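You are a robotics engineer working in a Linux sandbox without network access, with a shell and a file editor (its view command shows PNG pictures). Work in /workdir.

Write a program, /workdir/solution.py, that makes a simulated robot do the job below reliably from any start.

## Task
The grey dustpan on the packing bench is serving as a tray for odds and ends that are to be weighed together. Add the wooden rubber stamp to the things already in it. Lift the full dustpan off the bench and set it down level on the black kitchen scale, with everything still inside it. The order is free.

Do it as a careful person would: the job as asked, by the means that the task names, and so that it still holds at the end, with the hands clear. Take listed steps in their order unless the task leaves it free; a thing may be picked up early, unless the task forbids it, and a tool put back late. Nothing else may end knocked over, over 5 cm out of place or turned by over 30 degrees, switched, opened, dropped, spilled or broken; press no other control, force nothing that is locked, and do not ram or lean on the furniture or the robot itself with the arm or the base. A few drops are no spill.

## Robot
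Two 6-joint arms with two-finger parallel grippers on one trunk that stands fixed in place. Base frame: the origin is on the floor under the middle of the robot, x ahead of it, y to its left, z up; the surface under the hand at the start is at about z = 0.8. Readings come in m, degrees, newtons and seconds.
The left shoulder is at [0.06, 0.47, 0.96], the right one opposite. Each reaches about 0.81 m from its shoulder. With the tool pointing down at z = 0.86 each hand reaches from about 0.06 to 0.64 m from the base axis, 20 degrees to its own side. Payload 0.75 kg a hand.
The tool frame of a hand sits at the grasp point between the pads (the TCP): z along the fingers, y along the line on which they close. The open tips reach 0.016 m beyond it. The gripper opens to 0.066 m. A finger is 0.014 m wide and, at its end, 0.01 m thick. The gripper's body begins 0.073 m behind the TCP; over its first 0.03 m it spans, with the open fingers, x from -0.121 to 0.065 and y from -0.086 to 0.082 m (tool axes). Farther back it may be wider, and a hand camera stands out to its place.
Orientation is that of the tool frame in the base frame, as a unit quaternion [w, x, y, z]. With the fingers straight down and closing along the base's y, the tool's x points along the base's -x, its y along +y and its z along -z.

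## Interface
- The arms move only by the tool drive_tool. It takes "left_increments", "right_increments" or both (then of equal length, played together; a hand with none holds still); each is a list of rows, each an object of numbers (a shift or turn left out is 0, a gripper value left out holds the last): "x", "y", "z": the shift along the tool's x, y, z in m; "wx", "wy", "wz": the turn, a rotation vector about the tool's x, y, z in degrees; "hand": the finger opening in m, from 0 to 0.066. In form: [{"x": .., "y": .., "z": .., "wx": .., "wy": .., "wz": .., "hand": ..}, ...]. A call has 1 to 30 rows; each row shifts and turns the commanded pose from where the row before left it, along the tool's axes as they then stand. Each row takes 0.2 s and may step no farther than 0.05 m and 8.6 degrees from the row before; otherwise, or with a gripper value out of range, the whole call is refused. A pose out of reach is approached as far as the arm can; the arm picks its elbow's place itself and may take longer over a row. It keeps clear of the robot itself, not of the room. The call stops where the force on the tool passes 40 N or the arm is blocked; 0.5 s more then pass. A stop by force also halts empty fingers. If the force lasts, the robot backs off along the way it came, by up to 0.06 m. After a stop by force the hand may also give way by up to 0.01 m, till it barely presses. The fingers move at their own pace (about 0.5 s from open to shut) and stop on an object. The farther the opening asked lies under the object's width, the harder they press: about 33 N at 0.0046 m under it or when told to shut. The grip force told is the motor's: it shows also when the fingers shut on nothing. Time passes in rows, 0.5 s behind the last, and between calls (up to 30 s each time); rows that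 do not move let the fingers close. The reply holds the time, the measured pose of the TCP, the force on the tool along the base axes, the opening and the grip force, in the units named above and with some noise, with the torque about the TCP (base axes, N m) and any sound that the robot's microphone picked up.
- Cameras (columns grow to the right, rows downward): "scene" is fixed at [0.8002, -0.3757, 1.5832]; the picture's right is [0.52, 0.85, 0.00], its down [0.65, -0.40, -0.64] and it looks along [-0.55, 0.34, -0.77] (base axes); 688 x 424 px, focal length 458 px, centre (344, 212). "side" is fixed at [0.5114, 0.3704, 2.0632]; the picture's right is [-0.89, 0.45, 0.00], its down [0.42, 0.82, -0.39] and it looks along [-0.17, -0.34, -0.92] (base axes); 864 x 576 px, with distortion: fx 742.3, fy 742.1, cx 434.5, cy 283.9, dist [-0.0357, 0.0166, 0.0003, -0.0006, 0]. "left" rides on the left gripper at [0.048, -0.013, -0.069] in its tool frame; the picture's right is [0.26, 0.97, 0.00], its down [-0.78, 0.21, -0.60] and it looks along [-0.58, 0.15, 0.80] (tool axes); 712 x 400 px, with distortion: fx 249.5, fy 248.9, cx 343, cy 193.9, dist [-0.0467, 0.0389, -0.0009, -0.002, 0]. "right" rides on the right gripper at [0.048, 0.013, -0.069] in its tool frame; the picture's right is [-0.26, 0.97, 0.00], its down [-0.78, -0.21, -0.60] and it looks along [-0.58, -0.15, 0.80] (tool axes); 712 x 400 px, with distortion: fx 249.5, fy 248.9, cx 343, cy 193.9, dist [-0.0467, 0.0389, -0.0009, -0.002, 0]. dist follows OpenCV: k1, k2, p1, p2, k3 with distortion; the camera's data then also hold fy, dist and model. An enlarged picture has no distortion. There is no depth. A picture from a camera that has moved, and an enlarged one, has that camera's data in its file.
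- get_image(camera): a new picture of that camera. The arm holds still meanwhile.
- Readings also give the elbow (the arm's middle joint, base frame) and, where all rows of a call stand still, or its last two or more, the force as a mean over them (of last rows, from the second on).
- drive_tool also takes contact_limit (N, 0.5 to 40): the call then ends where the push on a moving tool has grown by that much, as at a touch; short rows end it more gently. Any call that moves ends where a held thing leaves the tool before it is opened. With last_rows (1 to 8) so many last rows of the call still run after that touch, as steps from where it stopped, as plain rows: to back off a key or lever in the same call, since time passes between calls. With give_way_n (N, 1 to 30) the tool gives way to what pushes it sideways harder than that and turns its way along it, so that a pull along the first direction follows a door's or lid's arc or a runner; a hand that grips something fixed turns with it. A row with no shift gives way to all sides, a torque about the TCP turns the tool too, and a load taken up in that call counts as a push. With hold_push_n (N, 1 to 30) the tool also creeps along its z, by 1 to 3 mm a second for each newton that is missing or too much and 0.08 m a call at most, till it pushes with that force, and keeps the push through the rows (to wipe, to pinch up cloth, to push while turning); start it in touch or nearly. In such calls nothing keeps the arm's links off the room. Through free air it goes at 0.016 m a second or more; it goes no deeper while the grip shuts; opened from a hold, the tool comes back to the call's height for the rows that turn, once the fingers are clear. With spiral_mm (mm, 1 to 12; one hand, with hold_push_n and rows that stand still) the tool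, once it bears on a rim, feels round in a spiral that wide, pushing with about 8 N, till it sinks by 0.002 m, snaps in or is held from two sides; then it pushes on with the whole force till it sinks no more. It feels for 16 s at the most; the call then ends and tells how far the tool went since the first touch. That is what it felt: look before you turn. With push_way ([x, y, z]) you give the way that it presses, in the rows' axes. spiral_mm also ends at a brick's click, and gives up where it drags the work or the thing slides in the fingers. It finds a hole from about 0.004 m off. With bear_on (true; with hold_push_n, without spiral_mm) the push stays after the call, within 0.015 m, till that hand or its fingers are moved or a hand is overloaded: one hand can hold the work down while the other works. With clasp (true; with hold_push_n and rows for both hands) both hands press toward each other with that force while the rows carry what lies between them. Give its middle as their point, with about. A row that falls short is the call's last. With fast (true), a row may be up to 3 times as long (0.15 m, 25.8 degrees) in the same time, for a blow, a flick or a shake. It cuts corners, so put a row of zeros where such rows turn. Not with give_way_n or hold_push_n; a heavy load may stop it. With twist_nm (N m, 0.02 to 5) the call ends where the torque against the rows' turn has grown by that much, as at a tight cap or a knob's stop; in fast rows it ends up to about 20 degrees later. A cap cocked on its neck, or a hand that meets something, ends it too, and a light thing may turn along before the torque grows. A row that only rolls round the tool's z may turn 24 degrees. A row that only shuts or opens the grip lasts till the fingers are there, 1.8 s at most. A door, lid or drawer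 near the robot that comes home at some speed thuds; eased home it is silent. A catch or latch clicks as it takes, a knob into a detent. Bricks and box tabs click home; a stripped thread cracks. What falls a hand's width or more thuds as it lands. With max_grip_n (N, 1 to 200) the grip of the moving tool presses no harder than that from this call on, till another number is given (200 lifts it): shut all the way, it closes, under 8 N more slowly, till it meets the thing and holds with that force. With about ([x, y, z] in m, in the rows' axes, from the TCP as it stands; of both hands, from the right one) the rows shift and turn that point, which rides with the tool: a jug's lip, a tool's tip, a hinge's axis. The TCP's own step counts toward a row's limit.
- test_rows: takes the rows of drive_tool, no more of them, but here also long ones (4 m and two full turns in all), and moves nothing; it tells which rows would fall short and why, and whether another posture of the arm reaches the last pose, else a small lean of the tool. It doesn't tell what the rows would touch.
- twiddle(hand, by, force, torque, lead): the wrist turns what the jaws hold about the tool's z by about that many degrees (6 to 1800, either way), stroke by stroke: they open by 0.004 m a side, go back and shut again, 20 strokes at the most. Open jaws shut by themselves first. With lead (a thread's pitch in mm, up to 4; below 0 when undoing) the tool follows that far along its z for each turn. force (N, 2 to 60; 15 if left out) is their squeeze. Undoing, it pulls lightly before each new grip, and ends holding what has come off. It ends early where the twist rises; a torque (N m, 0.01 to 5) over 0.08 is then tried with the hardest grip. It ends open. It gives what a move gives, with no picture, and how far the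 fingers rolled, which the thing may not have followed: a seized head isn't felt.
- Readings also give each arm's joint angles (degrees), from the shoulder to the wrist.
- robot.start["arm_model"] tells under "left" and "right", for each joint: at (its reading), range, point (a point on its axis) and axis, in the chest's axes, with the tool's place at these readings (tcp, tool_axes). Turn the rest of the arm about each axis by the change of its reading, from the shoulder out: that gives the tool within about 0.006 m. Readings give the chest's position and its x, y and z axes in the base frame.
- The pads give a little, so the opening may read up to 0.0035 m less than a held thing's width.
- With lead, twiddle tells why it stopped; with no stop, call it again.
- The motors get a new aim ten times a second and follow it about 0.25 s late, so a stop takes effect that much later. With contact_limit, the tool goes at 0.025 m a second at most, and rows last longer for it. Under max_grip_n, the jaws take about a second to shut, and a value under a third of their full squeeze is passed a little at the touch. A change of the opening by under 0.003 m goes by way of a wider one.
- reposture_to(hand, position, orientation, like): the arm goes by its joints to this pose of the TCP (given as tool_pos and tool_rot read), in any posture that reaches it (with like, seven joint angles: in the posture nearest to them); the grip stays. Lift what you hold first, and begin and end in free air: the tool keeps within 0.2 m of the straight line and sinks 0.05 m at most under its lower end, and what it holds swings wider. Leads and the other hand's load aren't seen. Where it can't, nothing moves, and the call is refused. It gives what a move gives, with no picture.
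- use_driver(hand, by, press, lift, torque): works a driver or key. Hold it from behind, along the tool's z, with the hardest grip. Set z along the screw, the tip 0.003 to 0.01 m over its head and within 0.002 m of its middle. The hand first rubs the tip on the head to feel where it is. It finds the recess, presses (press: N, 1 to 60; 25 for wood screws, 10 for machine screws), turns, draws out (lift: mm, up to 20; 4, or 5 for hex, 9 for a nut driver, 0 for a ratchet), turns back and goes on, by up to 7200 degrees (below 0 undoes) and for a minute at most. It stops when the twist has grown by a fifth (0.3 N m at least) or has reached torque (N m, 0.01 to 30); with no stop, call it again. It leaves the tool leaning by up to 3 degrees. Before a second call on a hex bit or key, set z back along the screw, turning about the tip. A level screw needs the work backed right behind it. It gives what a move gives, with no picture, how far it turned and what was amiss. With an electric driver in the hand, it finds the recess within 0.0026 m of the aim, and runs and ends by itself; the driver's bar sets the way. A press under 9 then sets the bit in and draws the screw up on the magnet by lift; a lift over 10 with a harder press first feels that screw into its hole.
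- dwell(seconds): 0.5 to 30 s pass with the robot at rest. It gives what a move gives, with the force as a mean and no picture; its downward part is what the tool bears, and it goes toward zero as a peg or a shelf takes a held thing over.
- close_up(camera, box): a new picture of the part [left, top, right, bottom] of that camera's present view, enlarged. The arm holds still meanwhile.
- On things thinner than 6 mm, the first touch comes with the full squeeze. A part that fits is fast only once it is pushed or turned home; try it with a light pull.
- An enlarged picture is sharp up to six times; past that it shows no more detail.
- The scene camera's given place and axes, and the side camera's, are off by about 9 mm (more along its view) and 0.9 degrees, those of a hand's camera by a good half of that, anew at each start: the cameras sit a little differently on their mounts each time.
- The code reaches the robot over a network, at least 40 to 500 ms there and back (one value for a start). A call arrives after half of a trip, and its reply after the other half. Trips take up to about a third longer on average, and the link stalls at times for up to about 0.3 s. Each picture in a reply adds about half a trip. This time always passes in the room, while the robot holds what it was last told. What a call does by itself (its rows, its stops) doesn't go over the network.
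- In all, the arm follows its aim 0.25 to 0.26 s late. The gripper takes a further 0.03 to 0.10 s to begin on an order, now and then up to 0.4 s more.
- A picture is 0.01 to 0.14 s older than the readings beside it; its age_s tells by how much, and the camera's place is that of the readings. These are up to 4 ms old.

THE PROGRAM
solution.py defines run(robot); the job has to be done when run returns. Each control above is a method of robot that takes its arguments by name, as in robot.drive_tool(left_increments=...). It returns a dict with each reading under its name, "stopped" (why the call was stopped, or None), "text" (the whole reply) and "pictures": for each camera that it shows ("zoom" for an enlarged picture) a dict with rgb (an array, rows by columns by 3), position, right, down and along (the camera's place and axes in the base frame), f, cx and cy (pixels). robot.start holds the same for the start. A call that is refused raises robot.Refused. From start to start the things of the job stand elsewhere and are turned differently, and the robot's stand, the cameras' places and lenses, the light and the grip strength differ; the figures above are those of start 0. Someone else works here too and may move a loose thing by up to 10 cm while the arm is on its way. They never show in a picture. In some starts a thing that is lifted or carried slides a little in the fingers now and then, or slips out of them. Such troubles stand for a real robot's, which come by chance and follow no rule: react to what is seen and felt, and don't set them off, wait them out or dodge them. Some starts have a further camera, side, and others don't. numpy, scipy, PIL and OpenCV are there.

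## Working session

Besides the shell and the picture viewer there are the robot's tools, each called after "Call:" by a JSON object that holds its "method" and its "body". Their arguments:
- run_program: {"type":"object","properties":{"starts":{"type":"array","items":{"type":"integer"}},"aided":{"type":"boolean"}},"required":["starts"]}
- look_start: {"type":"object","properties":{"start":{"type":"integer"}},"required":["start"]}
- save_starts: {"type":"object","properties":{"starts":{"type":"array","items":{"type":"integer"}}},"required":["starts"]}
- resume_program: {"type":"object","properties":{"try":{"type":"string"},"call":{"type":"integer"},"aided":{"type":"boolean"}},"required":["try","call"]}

Start 0 reads:
clock: 0.0
left_tool_pos: [0.3396, 0.0998, 1.0141]
left_tool_rot: [-0.004, 0.001, 1.0, 0.005]
left_force: [-0.7, 0.8, -0.4]
left_torque: [0.0, -0.01, -0.04]
left_gripper_width: 0.0662
left_gripper_force: 0.0
left_joint angles: [52.9, 21.7, 0.0, 68.8, 0.0, 90.2, 52.8]
left_elbow: [0.1571, 0.337, 1.218]
right_tool_pos: [0.2898, -0.2041, 1.1353]
right_tool_rot: [-0.002, 0.0, 1.0, -0.003]
right_force: [-0.5, -0.3, -0.6]
right_torque: [-0.02, 0.05, 0.0]
right_gripper_width: 0.0658
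right_gripper_force: 0.1
right_joint angles: [49.2, 0.6, 0.0, 74.8, 0.0, 105.0, 49.2]
right_elbow: [0.0997, -0.4238, 1.2568]
chest position: [-0.0001, -0.0, 0.9599]
chest axes: [[1.0, -0.0002, 0.0], [0.0002, 1.0, 0.0], [0.0, 0.0, 1.0]]
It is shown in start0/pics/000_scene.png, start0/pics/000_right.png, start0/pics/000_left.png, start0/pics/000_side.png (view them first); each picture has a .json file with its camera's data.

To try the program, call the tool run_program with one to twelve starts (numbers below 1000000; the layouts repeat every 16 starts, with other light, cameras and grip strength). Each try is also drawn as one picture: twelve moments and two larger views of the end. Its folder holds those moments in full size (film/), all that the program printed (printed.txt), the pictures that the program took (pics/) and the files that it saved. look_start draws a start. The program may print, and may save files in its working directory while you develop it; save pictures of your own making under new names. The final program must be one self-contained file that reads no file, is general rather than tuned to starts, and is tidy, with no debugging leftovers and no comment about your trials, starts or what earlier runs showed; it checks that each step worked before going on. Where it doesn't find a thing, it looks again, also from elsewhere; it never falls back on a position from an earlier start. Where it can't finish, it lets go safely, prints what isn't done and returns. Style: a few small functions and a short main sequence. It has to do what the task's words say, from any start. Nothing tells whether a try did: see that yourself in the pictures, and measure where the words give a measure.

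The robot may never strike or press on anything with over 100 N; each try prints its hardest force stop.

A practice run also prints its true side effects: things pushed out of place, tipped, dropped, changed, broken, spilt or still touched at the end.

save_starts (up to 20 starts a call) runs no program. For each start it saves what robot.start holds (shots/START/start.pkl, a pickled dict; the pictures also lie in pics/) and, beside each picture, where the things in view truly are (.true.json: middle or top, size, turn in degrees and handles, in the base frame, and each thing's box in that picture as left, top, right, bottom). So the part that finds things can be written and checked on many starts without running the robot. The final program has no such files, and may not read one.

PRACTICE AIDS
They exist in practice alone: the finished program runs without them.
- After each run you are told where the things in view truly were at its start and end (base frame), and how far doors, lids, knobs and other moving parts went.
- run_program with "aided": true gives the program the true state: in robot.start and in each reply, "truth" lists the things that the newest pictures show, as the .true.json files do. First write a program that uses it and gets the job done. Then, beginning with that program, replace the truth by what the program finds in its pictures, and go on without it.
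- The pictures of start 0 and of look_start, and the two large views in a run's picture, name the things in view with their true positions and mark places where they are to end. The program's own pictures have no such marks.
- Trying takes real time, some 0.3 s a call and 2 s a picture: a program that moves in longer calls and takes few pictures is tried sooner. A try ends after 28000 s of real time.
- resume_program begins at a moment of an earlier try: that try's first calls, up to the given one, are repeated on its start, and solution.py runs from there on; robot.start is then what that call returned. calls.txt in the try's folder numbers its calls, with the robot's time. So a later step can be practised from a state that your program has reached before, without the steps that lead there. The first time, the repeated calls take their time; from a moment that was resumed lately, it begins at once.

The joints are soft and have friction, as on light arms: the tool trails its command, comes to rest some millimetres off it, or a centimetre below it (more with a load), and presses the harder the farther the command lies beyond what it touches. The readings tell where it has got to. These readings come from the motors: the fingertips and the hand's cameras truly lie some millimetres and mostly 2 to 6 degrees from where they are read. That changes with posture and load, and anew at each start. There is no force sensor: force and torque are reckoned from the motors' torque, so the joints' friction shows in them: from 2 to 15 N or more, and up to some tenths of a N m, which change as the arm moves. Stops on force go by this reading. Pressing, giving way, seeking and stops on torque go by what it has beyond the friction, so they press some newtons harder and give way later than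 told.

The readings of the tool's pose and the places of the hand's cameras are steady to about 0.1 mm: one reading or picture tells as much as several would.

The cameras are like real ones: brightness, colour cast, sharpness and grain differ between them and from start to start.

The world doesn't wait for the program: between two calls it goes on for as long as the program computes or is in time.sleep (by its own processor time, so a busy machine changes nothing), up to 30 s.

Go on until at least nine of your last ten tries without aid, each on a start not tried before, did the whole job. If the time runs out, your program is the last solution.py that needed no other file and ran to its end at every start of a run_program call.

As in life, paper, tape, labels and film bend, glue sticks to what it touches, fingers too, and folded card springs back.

```bash
cd /workdir; ls -laR . | head -50; cat start0/pics/*.json; nproc; free -g; python3 -c "import cv2, numpy, scipy; print(cv2.__version__, numpy.__version__, scipy.__version__)"; pip list 2>/dev/null
```

```text
.:
total 16
drwxr-xr-x  4 agent agent 4096 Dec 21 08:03 .
drwxr-xr-x 22 root  root  4096 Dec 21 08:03 ..
drwxr-xr-x  2 agent agent 4096 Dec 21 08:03 pics
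drwxr-xr-x  3 agent agent 4096 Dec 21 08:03 start0

./pics:
total 8
drwxr-xr-x 2 agent agent 4096 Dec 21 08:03 .
drwxr-xr-x 4 agent agent 4096 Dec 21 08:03 ..

./start0:
total 12
drwxr-xr-x 3 agent agent 4096 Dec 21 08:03 .
drwxr-xr-x 4 agent agent 4096 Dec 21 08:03 ..
drwxr-xr-x 2 agent agent 4096 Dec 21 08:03 pics

./start0/pics:
total 1848
drwxr-xr-x 2 agent agent   4096 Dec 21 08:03 .
drwxr-xr-x 3 agent agent   4096 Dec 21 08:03 ..
-rw-r--r-- 1 agent agent    275 Jan  1  1970 000_left.json
-rw-r--r-- 1 agent agent 383597 Jan  1  1970 000_left.png
-rw-r--r-- 1 agent agent    277 Jan  1  1970 000_right.json
-rw-r--r-- 1 agent agent 363884 Jan  1  1970 000_right.png
-rw-r--r-- 1 agent agent    198 Jan  1  1970 000_scene.json
-rw-r--r-- 1 agent agent 426205 Jan  1  1970 000_scene.png
-rw-r--r-- 1 agent agent    275 Jan  1  1970 000_side.json
-rw-r--r-- 1 agent agent 685994 Jan  1  1970 000_side.png
{"position": [0.2924, 0.0864, 1.0834], "right": [-0.2542, 0.9671, 0.0115], "down": [0.7804, 0.198, 0.5932], "along": [0.5714, 0.1597, -0.805], "f": 249.5, "cx": 343.0, "cy": 193.9, "fy": 248.9, "dist": [-0.0467, 0.0389, -0.0009, -0.002, 0], "model": "radial", "age_s": 0.039}{"position": [0.243, -0.1908, 1.2038], "right": [0.2569, 0.9664, -0.0068], "down": [0.778, -0.2026, 0.5947], "along": [0.5733, -0.158, -0.8039], "f": 249.5, "cx": 343.0, "cy": 193.9, "fy": 248.9, "dist": [-0.0467, 0.0389, -0.0009, -0.002, 0], "model": "radial", "age_s": 0.027}{"position": [0.8002, -0.3757, 1.5832], "right": [0.5237, 0.8519, 0.0], "down": [0.6536, -0.4018, -0.6413], "along": [-0.5463, 0.3359, -0.7673], "f": 458.4, "cx": 344.0, "cy": 212.0, "age_s": 0.025}{"position": [0.5114, 0.3704, 2.0632], "right": [-0.8915, 0.453, 0.0], "down": [0.418, 0.8226, -0.3854], "along": [-0.1746, -0.3436, -0.9227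], "f": 742.3, "cx": 434.5, "cy": 283.9, "fy": 742.1, "dist": [-0.0357, 0.0166, 0.0003, -0.0006, 0], "model": "radial", "age_s": 0.052}2
               total        used        free      shared  buff/cache   available
Mem:               3           0           3           0           0           3
Swap:              0           0           0
4.12.0 2.3.5 1.16.1
```

View /workdir/start0/pics/000_scene.png

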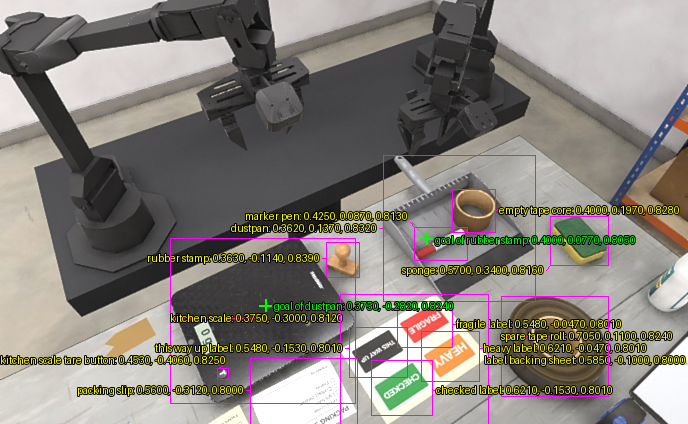

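View /workdir/start0/pics/000_side.png

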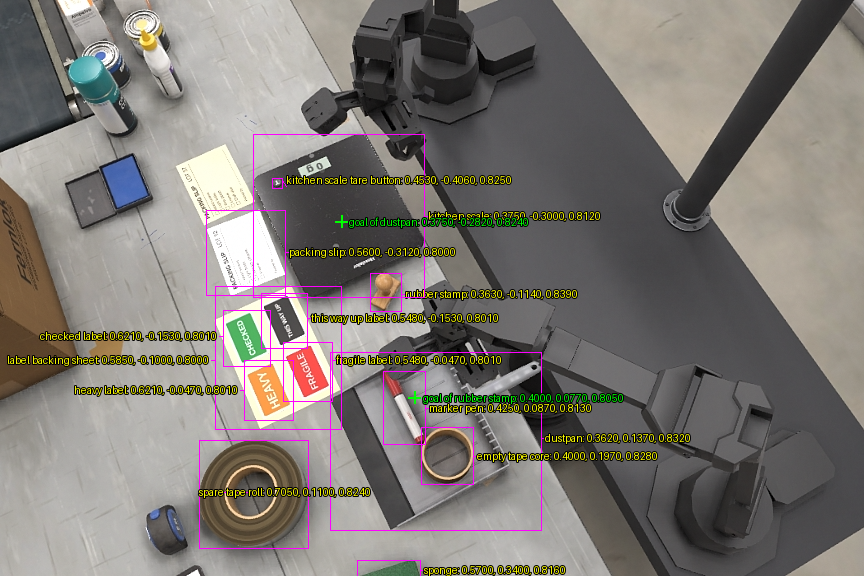

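View /workdir/start0/pics/000_left.png

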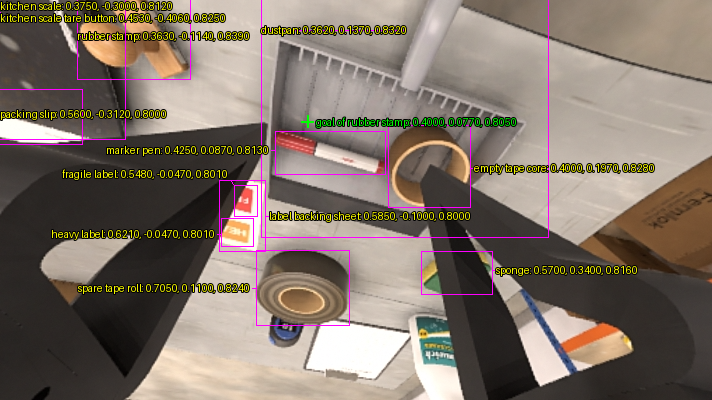

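View /workdir/start0/pics/000_right.png

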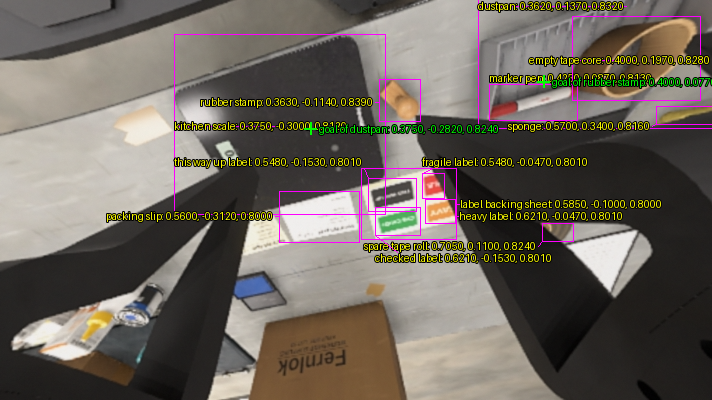

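Call:
{"method": "save_starts", "body": {"starts": [0,1,2,3,4,5,6,7,8,9,10,11,12,13,14,15,16,17,18,19]}}

```text
shots/0: start.pkl, pics/000_scene.true.json, pics/000_right.true.json, pics/000_left.true.json, pics/000_side.true.json
shots/1: start.pkl, pics/000_scene.true.json, pics/000_right.true.json, pics/000_left.true.json, pics/000_side.true.json
shots/2: start.pkl, pics/000_scene.true.json, pics/000_right.true.json, pics/000_left.true.json, pics/000_side.true.json
shots/3: start.pkl, pics/000_scene.true.json, pics/000_right.true.json, pics/000_left.true.json, pics/000_side.true.json
shots/4: start.pkl, pics/000_scene.true.json, pics/000_right.true.json, pics/000_left.true.json, pics/000_side.true.json
shots/5: start.pkl, pics/000_scene.true.json, pics/000_right.true.json, pics/000_left.true.json, pics/000_side.true.json
shots/6: start.pkl, pics/000_scene.true.json, pics/000_right.true.json, pics/000_left.true.json, pics/000_side.true.json
shots/7: start.pkl, pics/000_scene.true.json, pics/000_right.true.json, pics/000_left.true.json, pics/000_side.true.json
shots/8: start.pkl, pics/000_scene.true.json, pics/000_right.true.json, pics/000_left.true.json, pics/000_side.true.json
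shots/9: start.pkl, pics/000_scene.true.json, pics/000_right.true.json, pics/000_left.true.json, pics/000_side.true.json
shots/10: start.pkl, pics/000_scene.true.json, pics/000_right.true.json, pics/000_left.true.json, pics/000_side.true.json
shots/11: start.pkl, pics/000_scene.true.json, pics/000_right.true.json, pics/000_left.true.json, pics/000_side.true.json
shots/12: start.pkl, pics/000_scene.true.json, pics/000_right.true.json, pics/000_left.true.json, pics/000_side.true.json
shots/13: start.pkl, pics/000_scene.true.json, pics/000_right.true.json, pics/000_left.true.json, pics/000_side.true.json
shots/14: start.pkl, pics/000_scene.true.json, pics/000_right.true.json, pics/000_left.true.json, pics/000_side.true.json
shots/15: start.pkl, pics/000_scene.true.json, pics/000_right.true.json, pics/000_left.true.json, pics/000_side.true.json
shots/16: start.pkl, pics/000_scene.true.json, pics/000_right.true.json, pics/000_left.true.json, pics/000_side.true.json
shots/17: start.pkl, pics/000_scene.true.json, pics/000_right.true.json, pics/000_left.true.json, pics/000_side.true.json
shots/18: start.pkl, pics/000_scene.true.json, pics/000_right.true.json, pics/000_left.true.json, pics/000_side.true.json
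shots/19: start.pkl, pics/000_scene.true.json, pics/000_right.true.json, pics/000_left.true.json, pics/000_side.true.json
```

```bash
cd /workdir; ls -R shots/0 shots/1; python3 -c "
import json,pickle
print(json.dumps(json.load(open('shots/0/pics/000_scene.true.json')),indent=0)[:6000].replace('\n',' '))
s=pickle.load(open('shots/0/start.pkl','rb'))
for k,v in s.items():
    if k=='pictures':
        for c,p in v.items(): print(c,{a:(b if a!='rgb' else b.shape) for a,b in p.items()})
    else: print(k,':',v)
"
```

```text
shots/0:
pics
start.pkl

shots/0/pics:
000_left.json
000_left.png
000_left.true.json
000_right.json
000_right.png
000_right.true.json
000_scene.json
000_scene.png
000_scene.true.json
000_side.json
000_side.png
000_side.true.json

shots/1:
pics
start.pkl

shots/1/pics:
000_left.json
000_left.png
000_left.true.json
000_right.json
000_right.png
000_right.true.json
000_scene.json
000_scene.png
000_scene.true.json
000_side.json
000_side.png
000_side.true.json
{ "time_s": 0.0, "things": [ { "name": "rubber stamp", "centre": [ 0.363, -0.114, 0.839 ], "size": [ 0.062, 0.032, 0.078 ], "yaw": -146.0, "tilt": 0, "foot_top_z": [ 0.8, 0.878 ], "handles": [ [ 0.363, -0.114, 0.861 ] ], "box": [ 326, 242, 359, 277 ] }, { "name": "dustpan", "top": [ 0.4, 0.137, 0.805 ], "size": [ 0.143, 0.202 ], "yaw": 0.0 }, { "name": "dustpan", "centre": [ 0.362, 0.137, 0.832 ], "size": [ 0.343, 0.245, 0.064 ], "yaw": 0.0, "tilt": 0, "foot_top_z": [ 0.8, 0.864 ], "handles": [ [ 0.243, 0.137, 0.849 ] ], "box": [ 383, 155, 535, 301 ] }, { "name": "kitchen scale pan", "top": [ 0.375, -0.282, 0.824 ], "size": [ 0.216, 0.2 ], "yaw": 0.0 }, { "name": "marker pen", "centre": [ 0.425, 0.087, 0.813 ], "size": [ 0.135, 0.02, 0.018 ], "yaw": -90.0, "tilt": 0, "foot_top_z": [ 0.804, 0.822 ], "box":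 [ 414, 227, 467, 260 ] }, { "name": "empty tape core", "centre": [ 0.4, 0.197, 0.828 ], "size": [ 0.084, 0.084, 0.048 ], "yaw": -90.0, "tilt": 0, "foot_top_z": [ 0.803, 0.852 ], "box": [ 452, 189, 495, 232 ] }, { "name": "fragile label", "centre": [ 0.548, -0.047, 0.801 ], "size": [ 0.09, 0.055, 0.0 ], "yaw": -90.0, "tilt": 0, "foot_top_z": [ 0.8, 0.801 ], "box": [ 397, 301, 452, 347 ] }, { "name": "kitchen scale", "centre": [ 0.375, -0.3, 0.812 ], "size": [ 0.24, 0.28, 0.024 ], "yaw": 0.0, "tilt": 0, "foot_top_z": [ 0.8, 0.824 ], "box": [ 170, 238, 355, 403 ] }, { "name": "label backing sheet", "centre": [ 0.585, -0.1, 0.8 ], "size": [ 0.22, 0.15, 0.0 ], "yaw": -90.0, "tilt": 0, "foot_top_z": [ 0.8, 0.8 ], "box": [ 340, 294, 488, 424 ] }, { "name": "heavy label", "centre": [ 0.621, -0.047, 0.801 ], "size": [ 0.09, 0.055, 0.0 ], "yaw": -90.0, "tilt": 0, "foot_top_z": [ 0.8, 0.801 ], "box": [ 421, 331, 479, 381 ] }, { "name": "this way up label", "centre": [ 0.548, -0.153, 0.801 ], "size": [ 0.09, 0.055, 0.0 ], "yaw": -90.0, "tilt": 0, "foot_top_z": [ 0.8, 0.801 ], "box": [ 349, 327, 407, 377 ] }, { "name": "sponge", "centre": [ 0.57, 0.34, 0.816 ], "corners": [ [ 0.619, 0.362, 0.803 ], [ 0.531, 0.377, 0.803 ], [ 0.521, 0.318, 0.817 ], [ 0.609, 0.303, 0.829 ] ], "top_z": 0.832, "box": [ 550, 216, 608, 265 ] }, { "name": "kitchen scale tare button", "centre": [ 0.453, -0.406, 0.825 ], "handles": [ [ 0.453, -0.406, 0.827 ] ], "moves": "slides", "axis": [ 0.0, 0.0, -1.0 ], "now": -0.0, "shut_open": [ 0.0, 0.002 ], "box": [ 217, 368, 228, 379 ] }, { "name": "spare tape roll", "centre": [ 0.705, 0.11, 0.824 ], "size": [ 0.164, 0.164, 0.048 ], "yaw": -90.0, "tilt": 0, "foot_top_z": [ 0.8, 0.848 ], "box": [ 501, 296, 608, 396 ] }, { "name": "checked label", "centre": [ 0.621, -0.153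, 0.801 ], "size": [ 0.09, 0.055, 0.0 ], "yaw": -90.0, "tilt": 0, "foot_top_z": [ 0.8, 0.801 ], "box": [ 371, 360, 432, 415 ] }, { "name": "packing slip", "centre": [ 0.56, -0.312, 0.8 ], "corners": [ [ 0.616, -0.241, 0.8 ], [ 0.511, -0.235, 0.8 ], [ 0.504, -0.383, 0.8 ], [ 0.608, -0.389, 0.8 ] ], "top_z": 0.801, "box": [ 250, 358, 357, 424 ] } ] }
stopped : None
text : clock: 0.0
left_tool_pos: [0.3396, 0.0998, 1.0141]
left_tool_rot: [-0.004, 0.001, 1.0, 0.005]
left_force: [-0.7, 0.8, -0.4]
left_torque: [0.0, -0.01, -0.04]
left_gripper_width: 0.0662
left_gripper_force: 0.0
left_joint angles: [52.9, 21.7, 0.0, 68.8, 0.0, 90.2, 52.8]
left_elbow: [0.1571, 0.337, 1.218]
right_tool_pos: [0.2898, -0.2041, 1.1353]
right_tool_rot: [-0.002, 0.0, 1.0, -0.003]
right_force: [-0.5, -0.3, -0.6]
right_torque: [-0.02, 0.05, 0.0]
right_gripper_width: 0.0658
right_gripper_force: 0.1
right_joint angles: [49.2, 0.6, 0.0, 74.8, 0.0, 105.0, 49.2]
right_elbow: [0.0997, -0.4238, 1.2568]
chest position: [-0.0001, -0.0, 0.9599]
chest axes: [[1.0, -0.0002, 0.0], [0.0002, 1.0, 0.0], [0.0, 0.0, 1.0]]
clock : 0.0
left_tool_pos : [0.3396, 0.0998, 1.0141]
left_tool_rot : [-0.004, 0.001, 1.0, 0.005]
left_force : [-0.7, 0.8, -0.4]
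left_torque : [0.0, -0.01, -0.04]
left_gripper_width : 0.0662
left_gripper_force : 0.0
left_joint angles : [52.9, 21.7, 0.0, 68.8, 0.0, 90.2, 52.8]
left_elbow : [0.1571, 0.337, 1.218]
right_tool_pos : [0.2898, -0.2041, 1.1353]
right_tool_rot : [-0.002, 0.0, 1.0, -0.003]
right_force : [-0.5, -0.3, -0.6]
right_torque : [-0.02, 0.05, 0.0]
right_gripper_width : 0.0658
right_gripper_force : 0.1
right_joint angles : [49.2, 0.6, 0.0, 74.8, 0.0, 105.0, 49.2]
right_elbow : [0.0997, -0.4238, 1.2568]
chest position : [-0.0001, -0.0, 0.9599]
chest axes : [[1.0, -0.0002, 0.0], [0.0002, 1.0, 0.0], [0.0, 0.0, 1.0]]
scene {'position': array([ 0.8002, -0.3757,  1.5832]), 'right': array([0.5237, 0.8519, 0.    ]), 'down': array([ 0.6536, -0.4018, -0.6413]), 'along': array([-0.5463,  0.3359, -0.7673]), 'f': 458.4, 'cx': 344.0, 'cy': 212.0, 'age_s': 0.025, 'rgb': (424, 688, 3)}
right {'position': array([ 0.243 , -0.1908,  1.2038]), 'right': array([ 0.2569,  0.9664, -0.0068]), 'down': array([ 0.778 , -0.2026,  0.5947]), 'along': array([ 0.5733, -0.158 , -0.8039]), 'f': 249.5, 'cx': 343.0, 'cy': 193.9, 'fy': 248.9, 'dist': array([-0.0467,  0.0389, -0.0009, -0.002 ,  0.    ]), 'model': 'radial', 'age_s': 0.027, 'rgb': (400, 712, 3)}
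left {'position': array([0.2924, 0.0864, 1.0834]), 'right': array([-0.2542,  0.9671,  0.0115]), 'down': array([0.7804, 0.198 , 0.5932]), 'along': array([ 0.5714,  0.1597, -0.805 ]), 'f': 249.5, 'cx': 343.0, 'cy': 193.9, 'fy': 248.9, 'dist': array([-0.0467,  0.0389, -0.0009, -0.002 ,  0.    ]), 'model': 'radial', 'age_s': 0.039, 'rgb': (400, 712, 3)}
side {'position': array([0.5114, 0.3704, 2.0632]), 'right': array([-0.8915,  0.453 ,  0.    ]), 'down': array([ 0.418 ,  0.8226, -0.3854]), 'along': array([-0.1746, -0.3436, -0.9227]), 'f': 742.3, 'cx': 434.5, 'cy': 283.9, 'fy': 742.1, 'dist': array([-0.0357,  0.0166,  0.0003, -0.0006,  0.    ]), 'model': 'radial', 'age_s': 0.052, 'rgb': (576, 864, 3)}
arm_model : {'left': {'at': [52.92, 21.73, 0.01, 68.83, -0.01, 90.19, 52.82], 'range': [[-175.0, 175.0], [-104.0, 70.0], [0.0, 0.0], [2.0, 178.0], [-175.0, 175.0], [-105.0, 126.0], [-175.0, 175.0]], 'point': [[0.06, 0.47, -0.0481], [0.06, 0.47, 0.0], [0.06, 0.47, 0.0], [0.1603, 0.3373, 0.2566], [0.2809, 0.1777, 0.2547], [0.3412, 0.0979, 0.2537], [0.3404, 0.099, 0.149]], 'axis': [[0.0, 0.0, -1.0], [0.7978, 0.6029, 0.0], [0.0, 0.0, 0.0], [0.7978, 0.6029, 0.0], [-0.6029, 0.7978, 0.0098], [0.7978, 0.6029, 0.0002], [0.0077, -0.0106, 0.9999]], 'slides': [False, False, False, False, False, False, False], 'tcp': [0.3397, 0.1, 0.054], 'tool_axes': [[-1.0, 0.001, 0.0069], [0.0011, 0.9999, 0.0106], [-0.0069, 0.0106, -0.9999]]}, 'right': {'at': [49.17, 0.61, 0.0, 74.79, 0.01, 105.03, 49.15], 'range': [[-175.0, 175.0], [-104.0, 70.0], [0.0, 0.0], [2.0, 178.0], [-175.0, 175.0], [-105.0, 126.0], [-175.0, 175.0]], 'point': [[0.06, -0.47, -0.048], [0.06, -0.47, 0.0], [0.06, -0.47, 0.0], [0.101, -0.4225, 0.2993], [0.2276, -0.2761, 0.3498], [0.2908, -0.2028, 0.375], [0.2903, -0.2034, 0.2702]], 'axis':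 [[0.0, 0.0, 1.0], [-0.7567, 0.6538, 0.0], [0.0, 0.0, 0.0], [-0.7567, 0.6538, 0.0], [0.6327, 0.7322, 0.2521], [-0.7567, 0.6538, 0.0001], [-0.005, -0.0055, -1.0]], 'slides': [False, False, False, False, False, False, False], 'tcp': [0.2899, -0.204, 0.1752], 'tool_axes': [[-1.0, 0.0004, 0.0042], [0.0004, 1.0, -0.0055], [-0.0042, -0.0055, -1.0]]}}
```

```bash
cd /workdir; cat > summ.py <<'E'
import json,pickle,glob,sys,os
import numpy as np, cv2
def truth(s):
    out={}
    for f in glob.glob(f'shots/{s}/pics/*.true.json'):
        for t in json.load(open(f))['things']:
            n=t['name']+('_top' if 'top' in t else '')
            out.setdefault(n,t)
    return out
if __name__=='__main__':
  for s in map(int,sys.argv[1:]):
    T=truth(s); st=pickle.load(open(f'shots/{s}/start.pkl','rb'))
    print('---',s,list(st['pictures']),st['left_tool_pos'],st['right_tool_pos'],st['chest position'], st['pictures']['scene']['position'])
    for n,t in T.items():
        if 'label' in n or 'slip' in n: continue
        print('   ',n,t.get('centre',t.get('top')),t.get('size'),t.get('yaw'),t.get('tilt'),t.get('foot_top_z'),t.get('handles'))
E
python3 summ.py $(seq 0 19)
python3 - <<'E'
import pickle,cv2,numpy as np
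for k in range(0,20,4):
    ims=[]
    for s in range(k,k+4):
        st=pickle.load(open(f'/workdir/shots/{s}/start.pkl','rb'))
        im=st['pictures']['scene']['rgb'][:,:,::-1].copy()
        cv2.putText(im,str(s),(10,30),0,1,(0,0,255),2)
        ims.append(cv2.resize(im,(688,424)))
    cv2.imwrite(f'/workdir/pics/m{k}.png',np.vstack([np.hstack(ims[:2]),np.hstack(ims[2:])]))
E
```

```text
--- 0 ['scene', 'right', 'left', 'side'] [0.3396, 0.0998, 1.0141] [0.2898, -0.2041, 1.1353] [-0.0001, -0.0, 0.9599] [ 0.8002 -0.3757  1.5832]
    rubber stamp [0.363, -0.114, 0.839] [0.062, 0.032, 0.078] -146.0 0 [0.8, 0.878] [[0.363, -0.114, 0.861]]
    dustpan_top [0.4, 0.137, 0.805] [0.143, 0.202] 0.0 None None None
    dustpan [0.362, 0.137, 0.832] [0.343, 0.245, 0.064] 0.0 0 [0.8, 0.864] [[0.243, 0.137, 0.849]]
    kitchen scale pan_top [0.375, -0.282, 0.824] [0.216, 0.2] 0.0 None None None
    marker pen [0.425, 0.087, 0.813] [0.135, 0.02, 0.018] -90.0 0 [0.804, 0.822] None
    empty tape core [0.4, 0.197, 0.828] [0.084, 0.084, 0.048] -90.0 0 [0.803, 0.852] None
    kitchen scale [0.375, -0.3, 0.812] [0.24, 0.28, 0.024] 0.0 0 [0.8, 0.824] None
    sponge [0.57, 0.34, 0.816] None None None None None
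    kitchen scale tare button [0.453, -0.406, 0.825] None None None None [[0.453, -0.406, 0.827]]
    spare tape roll [0.705, 0.11, 0.824] [0.164, 0.164, 0.048] -90.0 0 [0.8, 0.848] None
--- 1 ['scene', 'right', 'left', 'side'] [0.2759, 0.0909, 1.0906] [0.3157, -0.1606, 1.0988] [-0.0001, -0.0002, 0.9601] [ 0.8914 -0.4624  1.4368]
    rubber stamp [0.459, -0.114, 0.839] [0.062, 0.032, 0.078] 12.0 0 [0.8, 0.878] [[0.459, -0.114, 0.861]]
    dustpan_top [0.4, 0.137, 0.805] [0.143, 0.202] 0.0 None None None
    dustpan [0.362, 0.137, 0.832] [0.343, 0.245, 0.064] 0.0 0 [0.8, 0.864] [[0.243, 0.137, 0.849]]
    kitchen scale pan_top [0.375, -0.282, 0.824] [0.216, 0.2] 0.0 None None None
    empty tape core [0.4, 0.198, 0.828] [0.084, 0.084, 0.048] -90.0 0 [0.803, 0.852] None
    marker pen [0.425, 0.087, 0.813] [0.135, 0.02, 0.018] -90.0 0 [0.804, 0.822] None
    kitchen scale [0.375, -0.3, 0.812] [0.24, 0.28, 0.024] 0.0 0 [0.8, 0.824] None
    kitchen scale tare button [0.453, -0.406, 0.825] None None None None [[0.453, -0.406, 0.827]]
--- 2 ['scene', 'right', 'left', 'side'] [0.3498, 0.0523, 1.0131] [0.3255, -0.2635, 1.0922] [0.0001, -0.0001, 0.9599] [ 0.8846 -0.4051  1.5669]
    rubber stamp [0.421, -0.145, 0.839] [0.062, 0.032, 0.078] -156.0 0 [0.8, 0.878] [[0.421, -0.145, 0.861]]
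    dustpan_top [0.45, 0.087, 0.805] [0.143, 0.202] 0.0 None None None
    dustpan [0.412, 0.087, 0.832] [0.343, 0.245, 0.064] 0.0 0 [0.8, 0.864] [[0.293, 0.087, 0.849]]
    kitchen scale pan_top [0.425, -0.332, 0.824] [0.216, 0.2] 0.0 None None None
    empty tape core [0.45, 0.147, 0.828] [0.084, 0.084, 0.048] -90.0 0 [0.803, 0.852] None
    marker pen [0.475, 0.037, 0.813] [0.135, 0.02, 0.018] -90.0 0 [0.804, 0.822] None
    kitchen scale [0.425, -0.35, 0.812] [0.24, 0.28, 0.024] 0.0 0 [0.8, 0.824] None
    kitchen scale tare button [0.503, -0.456, 0.825] None None None None [[0.503, -0.456, 0.827]]
    sponge [0.62, 0.29, 0.816] None None None None None
    spare tape roll [0.755, 0.06, 0.824] [0.164, 0.164, 0.048] -90.0 0 [0.8, 0.848] None
--- 3 ['scene', 'right', 'left', 'side'] [0.3436, 0.0874, 1.013] [0.3206, -0.151, 1.0593] [-0.0001, 0.0, 0.96] [0.762  0.4293 1.527 ]
    rubber stamp [0.468, -0.102, 0.839] [0.062, 0.032, 0.078] 81.0 0 [0.8, 0.878] [[0.468, -0.102, 0.861]]
    dustpan_top [0.45, 0.137, 0.805] [0.143, 0.202] 0.0 None None None
    dustpan [0.412, 0.137, 0.832] [0.343, 0.245, 0.064] 0.0 0 [0.8, 0.864] [[0.293, 0.137, 0.849]]
    kitchen scale pan_top [0.425, -0.282, 0.824] [0.216, 0.2] 0.0 None None None
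    marker pen [0.475, 0.087, 0.813] [0.135, 0.02, 0.018] -90.0 0 [0.804, 0.822] None
    empty tape core [0.45, 0.198, 0.828] [0.084, 0.084, 0.048] -90.0 0 [0.803, 0.852] None
    kitchen scale [0.425, -0.3, 0.812] [0.24, 0.28, 0.024] 0.0 0 [0.8, 0.824] None
    kitchen scale tare button [0.503, -0.406, 0.825] None None None None [[0.503, -0.406, 0.827]]
    sponge [0.62, 0.34, 0.816] None None None None None
--- 4 ['scene', 'right', 'left', 'side'] [0.3591, 0.2146, 1.0438] [0.3259, -0.1372, 1.0144] [0.0, 0.0001, 0.9602] [ 0.8709 -0.1844  1.624 ]
    rubber stamp [0.442, 0.011, 0.839] [0.062, 0.032, 0.078] -22.0 0 [0.8, 0.878] [[0.442, 0.011, 0.861]]
    dustpan_top [0.45, 0.187, 0.805] [0.143, 0.202] 0.0 None None None
    dustpan [0.412, 0.187, 0.832] [0.343, 0.245, 0.064] 0.0 0 [0.8, 0.864] [[0.293, 0.187, 0.849]]
    kitchen scale pan_top [0.425, -0.232, 0.824] [0.216, 0.2] 0.0 None None None
    empty tape core [0.45, 0.248, 0.828] [0.084, 0.084, 0.048] -90.0 0 [0.803, 0.852] None
    kitchen scale [0.425, -0.25, 0.812] [0.24, 0.28, 0.024] 0.0 0 [0.8, 0.824] None
    marker pen [0.475, 0.137, 0.813] [0.135, 0.02, 0.018] -90.0 0 [0.804, 0.822] None
    kitchen scale tare button [0.503, -0.356, 0.825] None None None None [[0.503, -0.356, 0.827]]
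    sponge [0.62, 0.39, 0.816] None None None None None
--- 5 ['scene', 'right', 'left', 'side'] [0.3727, 0.1891, 1.0142] [0.3284, -0.1325, 1.0145] [0.0, 0.0, 0.9599] [ 1.018  -0.2639  1.4424]
    rubber stamp [0.454, 0.021, 0.839] [0.062, 0.032, 0.078] -12.0 0 [0.8, 0.878] [[0.454, 0.021, 0.861]]
    dustpan_top [0.45, 0.187, 0.805] [0.143, 0.202] 0.0 None None None
    dustpan [0.412, 0.187, 0.832] [0.343, 0.245, 0.064] 0.0 0 [0.8, 0.864] [[0.293, 0.187, 0.849]]
    kitchen scale pan_top [0.425, -0.232, 0.824] [0.216, 0.2] 0.0 None None None
    empty tape core [0.45, 0.247, 0.828] [0.084, 0.084, 0.048] -90.0 0 [0.803, 0.852] None
    marker pen [0.475, 0.137, 0.813] [0.135, 0.02, 0.018] -90.0 0 [0.804, 0.822] None
    kitchen scale [0.425, -0.25, 0.812] [0.24, 0.28, 0.024] 0.0 0 [0.8, 0.824] None
    kitchen scale tare button [0.503, -0.356, 0.825] None None None None [[0.503, -0.356, 0.827]]
    sponge [0.62, 0.39, 0.816] None None None None None
    spare tape roll [0.755, 0.16, 0.824] [0.164, 0.164, 0.048] -90.0 0 [0.8, 0.848] None
--- 6 ['scene', 'right', 'left', 'side'] [0.34, 0.1, 1.0139] [0.292, -0.2012, 1.1421] [-0.0, 0.0, 0.9599] [0.8511 0.2597 1.5376]
    rubber stamp [0.396, -0.109, 0.839] [0.062, 0.032, 0.078] -75.0 0 [0.8, 0.878] [[0.396, -0.109, 0.861]]
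    dustpan_top [0.4, 0.137, 0.805] [0.143, 0.202] 0.0 None None None
    dustpan [0.362, 0.137, 0.832] [0.343, 0.245, 0.064] 0.0 0 [0.8, 0.864] [[0.243, 0.137, 0.849]]
    kitchen scale pan_top [0.375, -0.282, 0.824] [0.216, 0.2] 0.0 None None None
    empty tape core [0.4, 0.197, 0.828] [0.084, 0.084, 0.048] -90.0 0 [0.803, 0.852] None
    marker pen [0.425, 0.087, 0.813] [0.135, 0.02, 0.018] -90.0 0 [0.804, 0.822] None
    kitchen scale [0.375, -0.3, 0.812] [0.24, 0.28, 0.024] 0.0 0 [0.8, 0.824] None
    sponge [0.57, 0.34, 0.816] None None None None None
    kitchen scale tare button [0.453, -0.406, 0.825] None None None None [[0.453, -0.406, 0.827]]
    spare tape roll [0.705, 0.11, 0.824] [0.164, 0.164, 0.048] -90.0 0 [0.8, 0.848] None
--- 7 ['scene', 'right', 'left', 'side'] [0.271, 0.1042, 1.0703] [0.3688, -0.1973, 1.0151] [0.0, -0.0001, 0.9601] [0.92   0.0662 1.5467]
    rubber stamp [0.437, -0.103, 0.839] [0.062, 0.032, 0.078] 53.0 0 [0.8, 0.878] [[0.437, -0.103, 0.861]]
    dustpan_top [0.4, 0.137, 0.805] [0.143, 0.202] 0.0 None None None
    dustpan [0.362, 0.137, 0.832] [0.343, 0.245, 0.064] 0.0 0 [0.8, 0.864] [[0.243, 0.137, 0.849]]
    kitchen scale pan_top [0.375, -0.282, 0.824] [0.216, 0.2] 0.0 None None None
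    kitchen scale [0.375, -0.3, 0.812] [0.24, 0.28, 0.024] 0.0 0 [0.8, 0.824] None
    empty tape core [0.4, 0.197, 0.828] [0.084, 0.084, 0.048] -90.0 0 [0.803, 0.852] None
    marker pen [0.425, 0.087, 0.813] [0.135, 0.02, 0.018] -90.0 0 [0.804, 0.822] None
    kitchen scale tare button [0.453, -0.406, 0.825] None None None None [[0.453, -0.406, 0.827]]
--- 8 ['scene', 'right', 'left', 'side'] [0.2682, 0.11, 1.0701] [0.3128, -0.166, 1.0787] [0.0001, 0.0001, 0.9599] [0.9671 0.5608 1.7512]
    rubber stamp [0.476, -0.095, 0.839] [0.062, 0.032, 0.078] -12.0 0 [0.8, 0.878] [[0.476, -0.095, 0.861]]
    dustpan_top [0.4, 0.137, 0.805] [0.143, 0.202] 0.0 None None None
    dustpan [0.362, 0.137, 0.832] [0.343, 0.245, 0.064] 0.0 0 [0.8, 0.864] [[0.243, 0.137, 0.849]]
    kitchen scale pan_top [0.375, -0.282, 0.824] [0.216, 0.2] 0.0 None None None
    empty tape core [0.4, 0.197, 0.828] [0.084, 0.084, 0.048] -90.0 0 [0.803, 0.852] None
    kitchen scale [0.375, -0.3, 0.812] [0.24, 0.28, 0.024] 0.0 0 [0.8, 0.824] None
    marker pen [0.425, 0.087, 0.813] [0.135, 0.02, 0.018] -90.0 0 [0.804, 0.822] None
    kitchen scale tare button [0.453, -0.406, 0.825] None None None None [[0.453, -0.406, 0.827]]
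--- 9 ['scene', 'right', 'left', 'side'] [0.275, 0.0924, 1.0895] [0.2636, -0.1213, 1.0792] [0.0001, 0.0002, 0.9601] [ 0.7888 -0.4955  1.5543]
    rubber stamp [0.459, -0.071, 0.839] [0.062, 0.032, 0.078] -13.0 0 [0.8, 0.878] [[0.459, -0.071, 0.861]]
    dustpan_top [0.45, 0.137, 0.805] [0.143, 0.202] 0.0 None None None
    dustpan [0.412, 0.137, 0.832] [0.343, 0.245, 0.064] 0.0 0 [0.8, 0.864] [[0.293, 0.137, 0.849]]
    kitchen scale pan_top [0.425, -0.282, 0.824] [0.216, 0.2] 0.0 None None None
    empty tape core [0.45, 0.197, 0.828] [0.084, 0.084, 0.048] -90.0 0 [0.803, 0.852] None
    marker pen [0.475, 0.087, 0.813] [0.135, 0.02, 0.018] -90.0 0 [0.804, 0.822] None
    kitchen scale [0.425, -0.3, 0.812] [0.24, 0.28, 0.024] 0.0 0 [0.8, 0.824] None
--- 10 ['scene', 'right', 'left', 'side'] [0.2852, 0.0533, 1.0694] [0.3586, -0.3154, 1.0615] [-0.0, -0.0001, 0.96] [0.6159 0.3132 1.6313]
    rubber stamp [0.472, -0.15, 0.839] [0.062, 0.032, 0.078] 140.0 0 [0.8, 0.878] [[0.472, -0.15, 0.861]]
    dustpan_top [0.4, 0.087, 0.805] [0.143, 0.202] 0.0 None None None
    dustpan [0.362, 0.087, 0.832] [0.343, 0.245, 0.064] 0.0 0 [0.8, 0.864] [[0.243, 0.087, 0.849]]
    kitchen scale pan_top [0.375, -0.332, 0.824] [0.216, 0.2] 0.0 None None None
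    kitchen scale [0.375, -0.35, 0.812] [0.24, 0.28, 0.024] 0.0 0 [0.8, 0.824] None
    empty tape core [0.4, 0.147, 0.828] [0.084, 0.084, 0.048] -90.0 0 [0.803, 0.852] None
    kitchen scale tare button [0.453, -0.456, 0.825] None None None None [[0.453, -0.456, 0.827]]
    marker pen [0.425, 0.037, 0.813] [0.135, 0.02, 0.018] -90.0 0 [0.804, 0.822] None
    sponge [0.57, 0.29, 0.816] None None None None None
--- 11 ['scene', 'right', 'left', 'side'] [0.3699, 0.1948, 1.0151] [0.334, -0.1166, 1.013] [0.0, 0.0001, 0.9602] [0.7231 0.3523 1.6115]
    rubber stamp [0.368, -0.072, 0.839] [0.062, 0.032, 0.078] 10.0 0 [0.8, 0.878] [[0.368, -0.072, 0.861]]
    dustpan_top [0.4, 0.187, 0.805] [0.143, 0.202] 0.0 None None None
    dustpan [0.362, 0.187, 0.832] [0.343, 0.245, 0.064] 0.0 0 [0.8, 0.864] [[0.243, 0.187, 0.849]]
    kitchen scale pan_top [0.375, -0.232, 0.824] [0.216, 0.2] 0.0 None None None
    empty tape core [0.4, 0.248, 0.828] [0.084, 0.084, 0.048] -90.0 0 [0.803, 0.852] None
    marker pen [0.425, 0.137, 0.813] [0.135, 0.02, 0.018] -90.0 0 [0.804, 0.822] None
    kitchen scale [0.375, -0.25, 0.812] [0.24, 0.28, 0.024] 0.0 0 [0.8, 0.824] None
    kitchen scale tare button [0.453, -0.356, 0.825] None None None None [[0.453, -0.356, 0.827]]
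    sponge [0.57, 0.39, 0.816] None None None None None
    spare tape roll [0.705, 0.16, 0.824] [0.164, 0.164, 0.048] -90.0 0 [0.8, 0.848] None
--- 12 ['scene', 'right', 'left', 'side'] [0.2711, 0.1037, 1.0701] [0.3253, -0.1409, 1.0561] [0.0, 0.0, 0.9601] [ 0.7985 -0.4671  1.5286]
    rubber stamp [0.481, -0.05, 0.839] [0.062, 0.032, 0.078] -86.0 0 [0.8, 0.878] [[0.481, -0.05, 0.861]]
    dustpan_top [0.4, 0.137, 0.805] [0.143, 0.202] 0.0 None None None
    dustpan [0.362, 0.137, 0.832] [0.343, 0.245, 0.064] 0.0 0 [0.8, 0.864] [[0.243, 0.137, 0.849]]
    kitchen scale pan_top [0.375, -0.282, 0.824] [0.216, 0.2] 0.0 None None None
    empty tape core [0.4, 0.198, 0.828] [0.084, 0.084, 0.048] -90.0 0 [0.803, 0.852] None
    kitchen scale [0.375, -0.3, 0.812] [0.24, 0.28, 0.024] 0.0 0 [0.8, 0.824] None
    marker pen [0.425, 0.087, 0.813] [0.135, 0.02, 0.018] -90.0 0 [0.804, 0.822] None
    kitchen scale tare button [0.453, -0.406, 0.825] None None None None [[0.453, -0.406, 0.827]]
--- 13 ['scene', 'right', 'left', 'side'] [0.276, 0.0888, 1.0802] [0.3072, -0.1768, 1.0774] [0.0001, -0.0, 0.9599] [0.8777 0.232  1.5272]
    rubber stamp [0.468, -0.076, 0.839] [0.062, 0.032, 0.078] 114.0 0 [0.8, 0.878] [[0.468, -0.076, 0.861]]
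    dustpan_top [0.4, 0.137, 0.805] [0.143, 0.202] 0.0 None None None
    dustpan [0.362, 0.137, 0.832] [0.343, 0.245, 0.064] 0.0 0 [0.8, 0.864] [[0.243, 0.137, 0.849]]
    kitchen scale pan_top [0.375, -0.282, 0.824] [0.216, 0.2] 0.0 None None None
    kitchen scale [0.375, -0.3, 0.812] [0.24, 0.28, 0.024] 0.0 0 [0.8, 0.824] None
    empty tape core [0.4, 0.197, 0.828] [0.084, 0.084, 0.048] -90.0 0 [0.803, 0.852] None
    marker pen [0.425, 0.087, 0.813] [0.135, 0.02, 0.018] -90.0 0 [0.804, 0.822] None
    kitchen scale tare button [0.453, -0.406, 0.825] None None None None [[0.453, -0.406, 0.827]]
--- 14 ['scene', 'right', 'left', 'side'] [0.3347, 0.1172, 1.0143] [0.3099, -0.172, 1.0848] [-0.0001, -0.0, 0.9601] [ 0.75   -0.5682  1.4817]
    rubber stamp [0.427, -0.045, 0.839] [0.062, 0.032, 0.078] -162.0 0 [0.8, 0.878] [[0.427, -0.045, 0.861]]
    dustpan_top [0.4, 0.137, 0.805] [0.143, 0.202] 0.0 None None None
    dustpan [0.362, 0.137, 0.832] [0.343, 0.245, 0.064] 0.0 0 [0.8, 0.864] [[0.243, 0.137, 0.849]]
    kitchen scale pan_top [0.375, -0.282, 0.824] [0.216, 0.2] 0.0 None None None
    empty tape core [0.4, 0.197, 0.828] [0.084, 0.084, 0.048] -90.0 0 [0.803, 0.852] None
    marker pen [0.425, 0.087, 0.813] [0.135, 0.02, 0.018] -90.0 0 [0.804, 0.822] None
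    kitchen scale [0.375, -0.3, 0.812] [0.24, 0.28, 0.024] 0.0 0 [0.8, 0.824] None
    sponge [0.57, 0.34, 0.816] None None None None None
    kitchen scale tare button [0.453, -0.406, 0.825] None None None None [[0.453, -0.406, 0.827]]
    spare tape roll [0.705, 0.11, 0.824] [0.164, 0.164, 0.048] -90.0 0 [0.8, 0.848] None
--- 15 ['scene', 'right', 'left', 'side'] [0.3104, 0.1711, 1.0909] [0.3228, -0.146, 1.0142] [-0.0, -0.0001, 0.9602] [ 1.0585 -1.0077  1.9626]
    rubber stamp [0.428, -0.045, 0.839] [0.062, 0.032, 0.078] -38.0 0 [0.8, 0.878] [[0.428, -0.045, 0.861]]
    dustpan_top [0.4, 0.187, 0.805] [0.143, 0.202] 0.0 None None None
    dustpan [0.362, 0.187, 0.832] [0.343, 0.245, 0.064] 0.0 0 [0.8, 0.864] [[0.243, 0.187, 0.849]]
    kitchen scale pan_top [0.375, -0.232, 0.824] [0.216, 0.2] 0.0 None None None
    kitchen scale [0.375, -0.25, 0.812] [0.24, 0.28, 0.024] 0.0 0 [0.8, 0.824] None
    empty tape core [0.4, 0.247, 0.828] [0.084, 0.084, 0.048] -90.0 0 [0.803, 0.852] None
    marker pen [0.425, 0.137, 0.813] [0.135, 0.02, 0.018] -90.0 0 [0.804, 0.822] None
    kitchen scale tare button [0.453, -0.356, 0.825] None None None None [[0.453, -0.356, 0.827]]
    sponge [0.57, 0.39, 0.816] None None None None None
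--- 16 ['scene', 'right', 'left', 'side'] [0.2694, 0.1084, 1.0704] [0.3609, -0.2573, 1.0964] [-0.0, -0.0004, 0.96] [ 0.8399 -0.956   1.5504]
    rubber stamp [0.363, -0.114, 0.839] [0.062, 0.032, 0.078] -146.0 0 [0.8, 0.878] [[0.363, -0.114, 0.861]]
    dustpan_top [0.4, 0.137, 0.805] [0.143, 0.202] 0.0 None None None
    dustpan [0.362, 0.137, 0.832] [0.343, 0.245, 0.064] 0.0 0 [0.8, 0.864] [[0.243, 0.137, 0.849]]
    kitchen scale pan_top [0.375, -0.282, 0.824] [0.216, 0.2] 0.0 None None None
    kitchen scale [0.375, -0.3, 0.812] [0.24, 0.28, 0.024] 0.0 0 [0.8, 0.824] None
    empty tape core [0.4, 0.197, 0.828] [0.084, 0.084, 0.048] -90.0 0 [0.803, 0.852] None
    marker pen [0.425, 0.087, 0.813] [0.135, 0.02, 0.018] -90.0 0 [0.804, 0.822] None
    kitchen scale tare button [0.453, -0.406, 0.825] None None None None [[0.453, -0.406, 0.827]]
--- 17 ['scene', 'right', 'left', 'side'] [0.3354, 0.1131, 1.0146] [0.348, -0.2321, 1.0676] [-0.0001, 0.0001, 0.96] [ 0.9195 -0.3298  1.4953]
    rubber stamp [0.459, -0.114, 0.839] [0.062, 0.032, 0.078] 12.0 0 [0.8, 0.878] [[0.459, -0.114, 0.861]]
    dustpan_top [0.4, 0.137, 0.805] [0.143, 0.202] 0.0 None None None
    dustpan [0.362, 0.137, 0.832] [0.343, 0.245, 0.064] 0.0 0 [0.8, 0.864] [[0.243, 0.137, 0.849]]
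    kitchen scale pan_top [0.375, -0.282, 0.824] [0.216, 0.2] 0.0 None None None
    empty tape core [0.4, 0.197, 0.828] [0.084, 0.084, 0.048] -90.0 0 [0.803, 0.852] None
    marker pen [0.425, 0.087, 0.813] [0.135, 0.02, 0.018] -90.0 0 [0.804, 0.822] None
    kitchen scale [0.375, -0.3, 0.812] [0.24, 0.28, 0.024] 0.0 0 [0.8, 0.824] None
    kitchen scale tare button [0.453, -0.406, 0.825] None None None None [[0.453, -0.406, 0.827]]
    sponge [0.57, 0.34, 0.816] None None None None None
    spare tape roll [0.705, 0.11, 0.824] [0.164, 0.164, 0.048] -90.0 0 [0.8, 0.848] None
--- 18 ['scene', 'right', 'left', 'side'] [0.2862, 0.0463, 1.0679] [0.3075, -0.1768, 1.0955] [-0.0001, -0.0, 0.96] [ 0.7069 -0.4658  1.6534]
    rubber stamp [0.421, -0.145, 0.839] [0.062, 0.032, 0.078] -156.0 0 [0.8, 0.878] [[0.421, -0.145, 0.861]]
    dustpan_top [0.45, 0.087, 0.805] [0.143, 0.202] 0.0 None None None
    dustpan [0.412, 0.087, 0.832] [0.343, 0.245, 0.064] 0.0 0 [0.8, 0.864] [[0.293, 0.087, 0.849]]
    kitchen scale pan_top [0.425, -0.332, 0.824] [0.216, 0.2] 0.0 None None None
    empty tape core [0.45, 0.147, 0.828] [0.084, 0.084, 0.048] -90.0 0 [0.803, 0.852] None
    marker pen [0.475, 0.037, 0.813] [0.135, 0.02, 0.018] -90.0 0 [0.804, 0.822] None
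    kitchen scale [0.425, -0.35, 0.812] [0.24, 0.28, 0.024] 0.0 0 [0.8, 0.824] None
    kitchen scale tare button [0.503, -0.456, 0.825] None None None None [[0.503, -0.456, 0.827]]
--- 19 ['scene', 'right', 'left', 'side'] [0.2844, 0.061, 1.0675] [0.3234, -0.1449, 1.0425] [0.0001, -0.0, 0.9599] [0.6876 0.4173 1.582 ]
    rubber stamp [0.468, -0.102, 0.839] [0.062, 0.032, 0.078] 81.0 0 [0.8, 0.878] [[0.468, -0.102, 0.861]]
    dustpan_top [0.45, 0.137, 0.805] [0.143, 0.202] 0.0 None None None
    dustpan [0.412, 0.137, 0.832] [0.343, 0.245, 0.064] 0.0 0 [0.8, 0.864] [[0.293, 0.137, 0.849]]
    kitchen scale pan_top [0.425, -0.282, 0.824] [0.216, 0.2] 0.0 None None None
    kitchen scale [0.425, -0.3, 0.812] [0.24, 0.28, 0.024] 0.0 0 [0.8, 0.824] None
    marker pen [0.475, 0.087, 0.813] [0.135, 0.02, 0.018] -90.0 0 [0.804, 0.822] None
    empty tape core [0.45, 0.198, 0.828] [0.084, 0.084, 0.048] -90.0 0 [0.803, 0.852] None
    kitchen scale tare button [0.503, -0.406, 0.825] None None None None [[0.503, -0.406, 0.827]]
```

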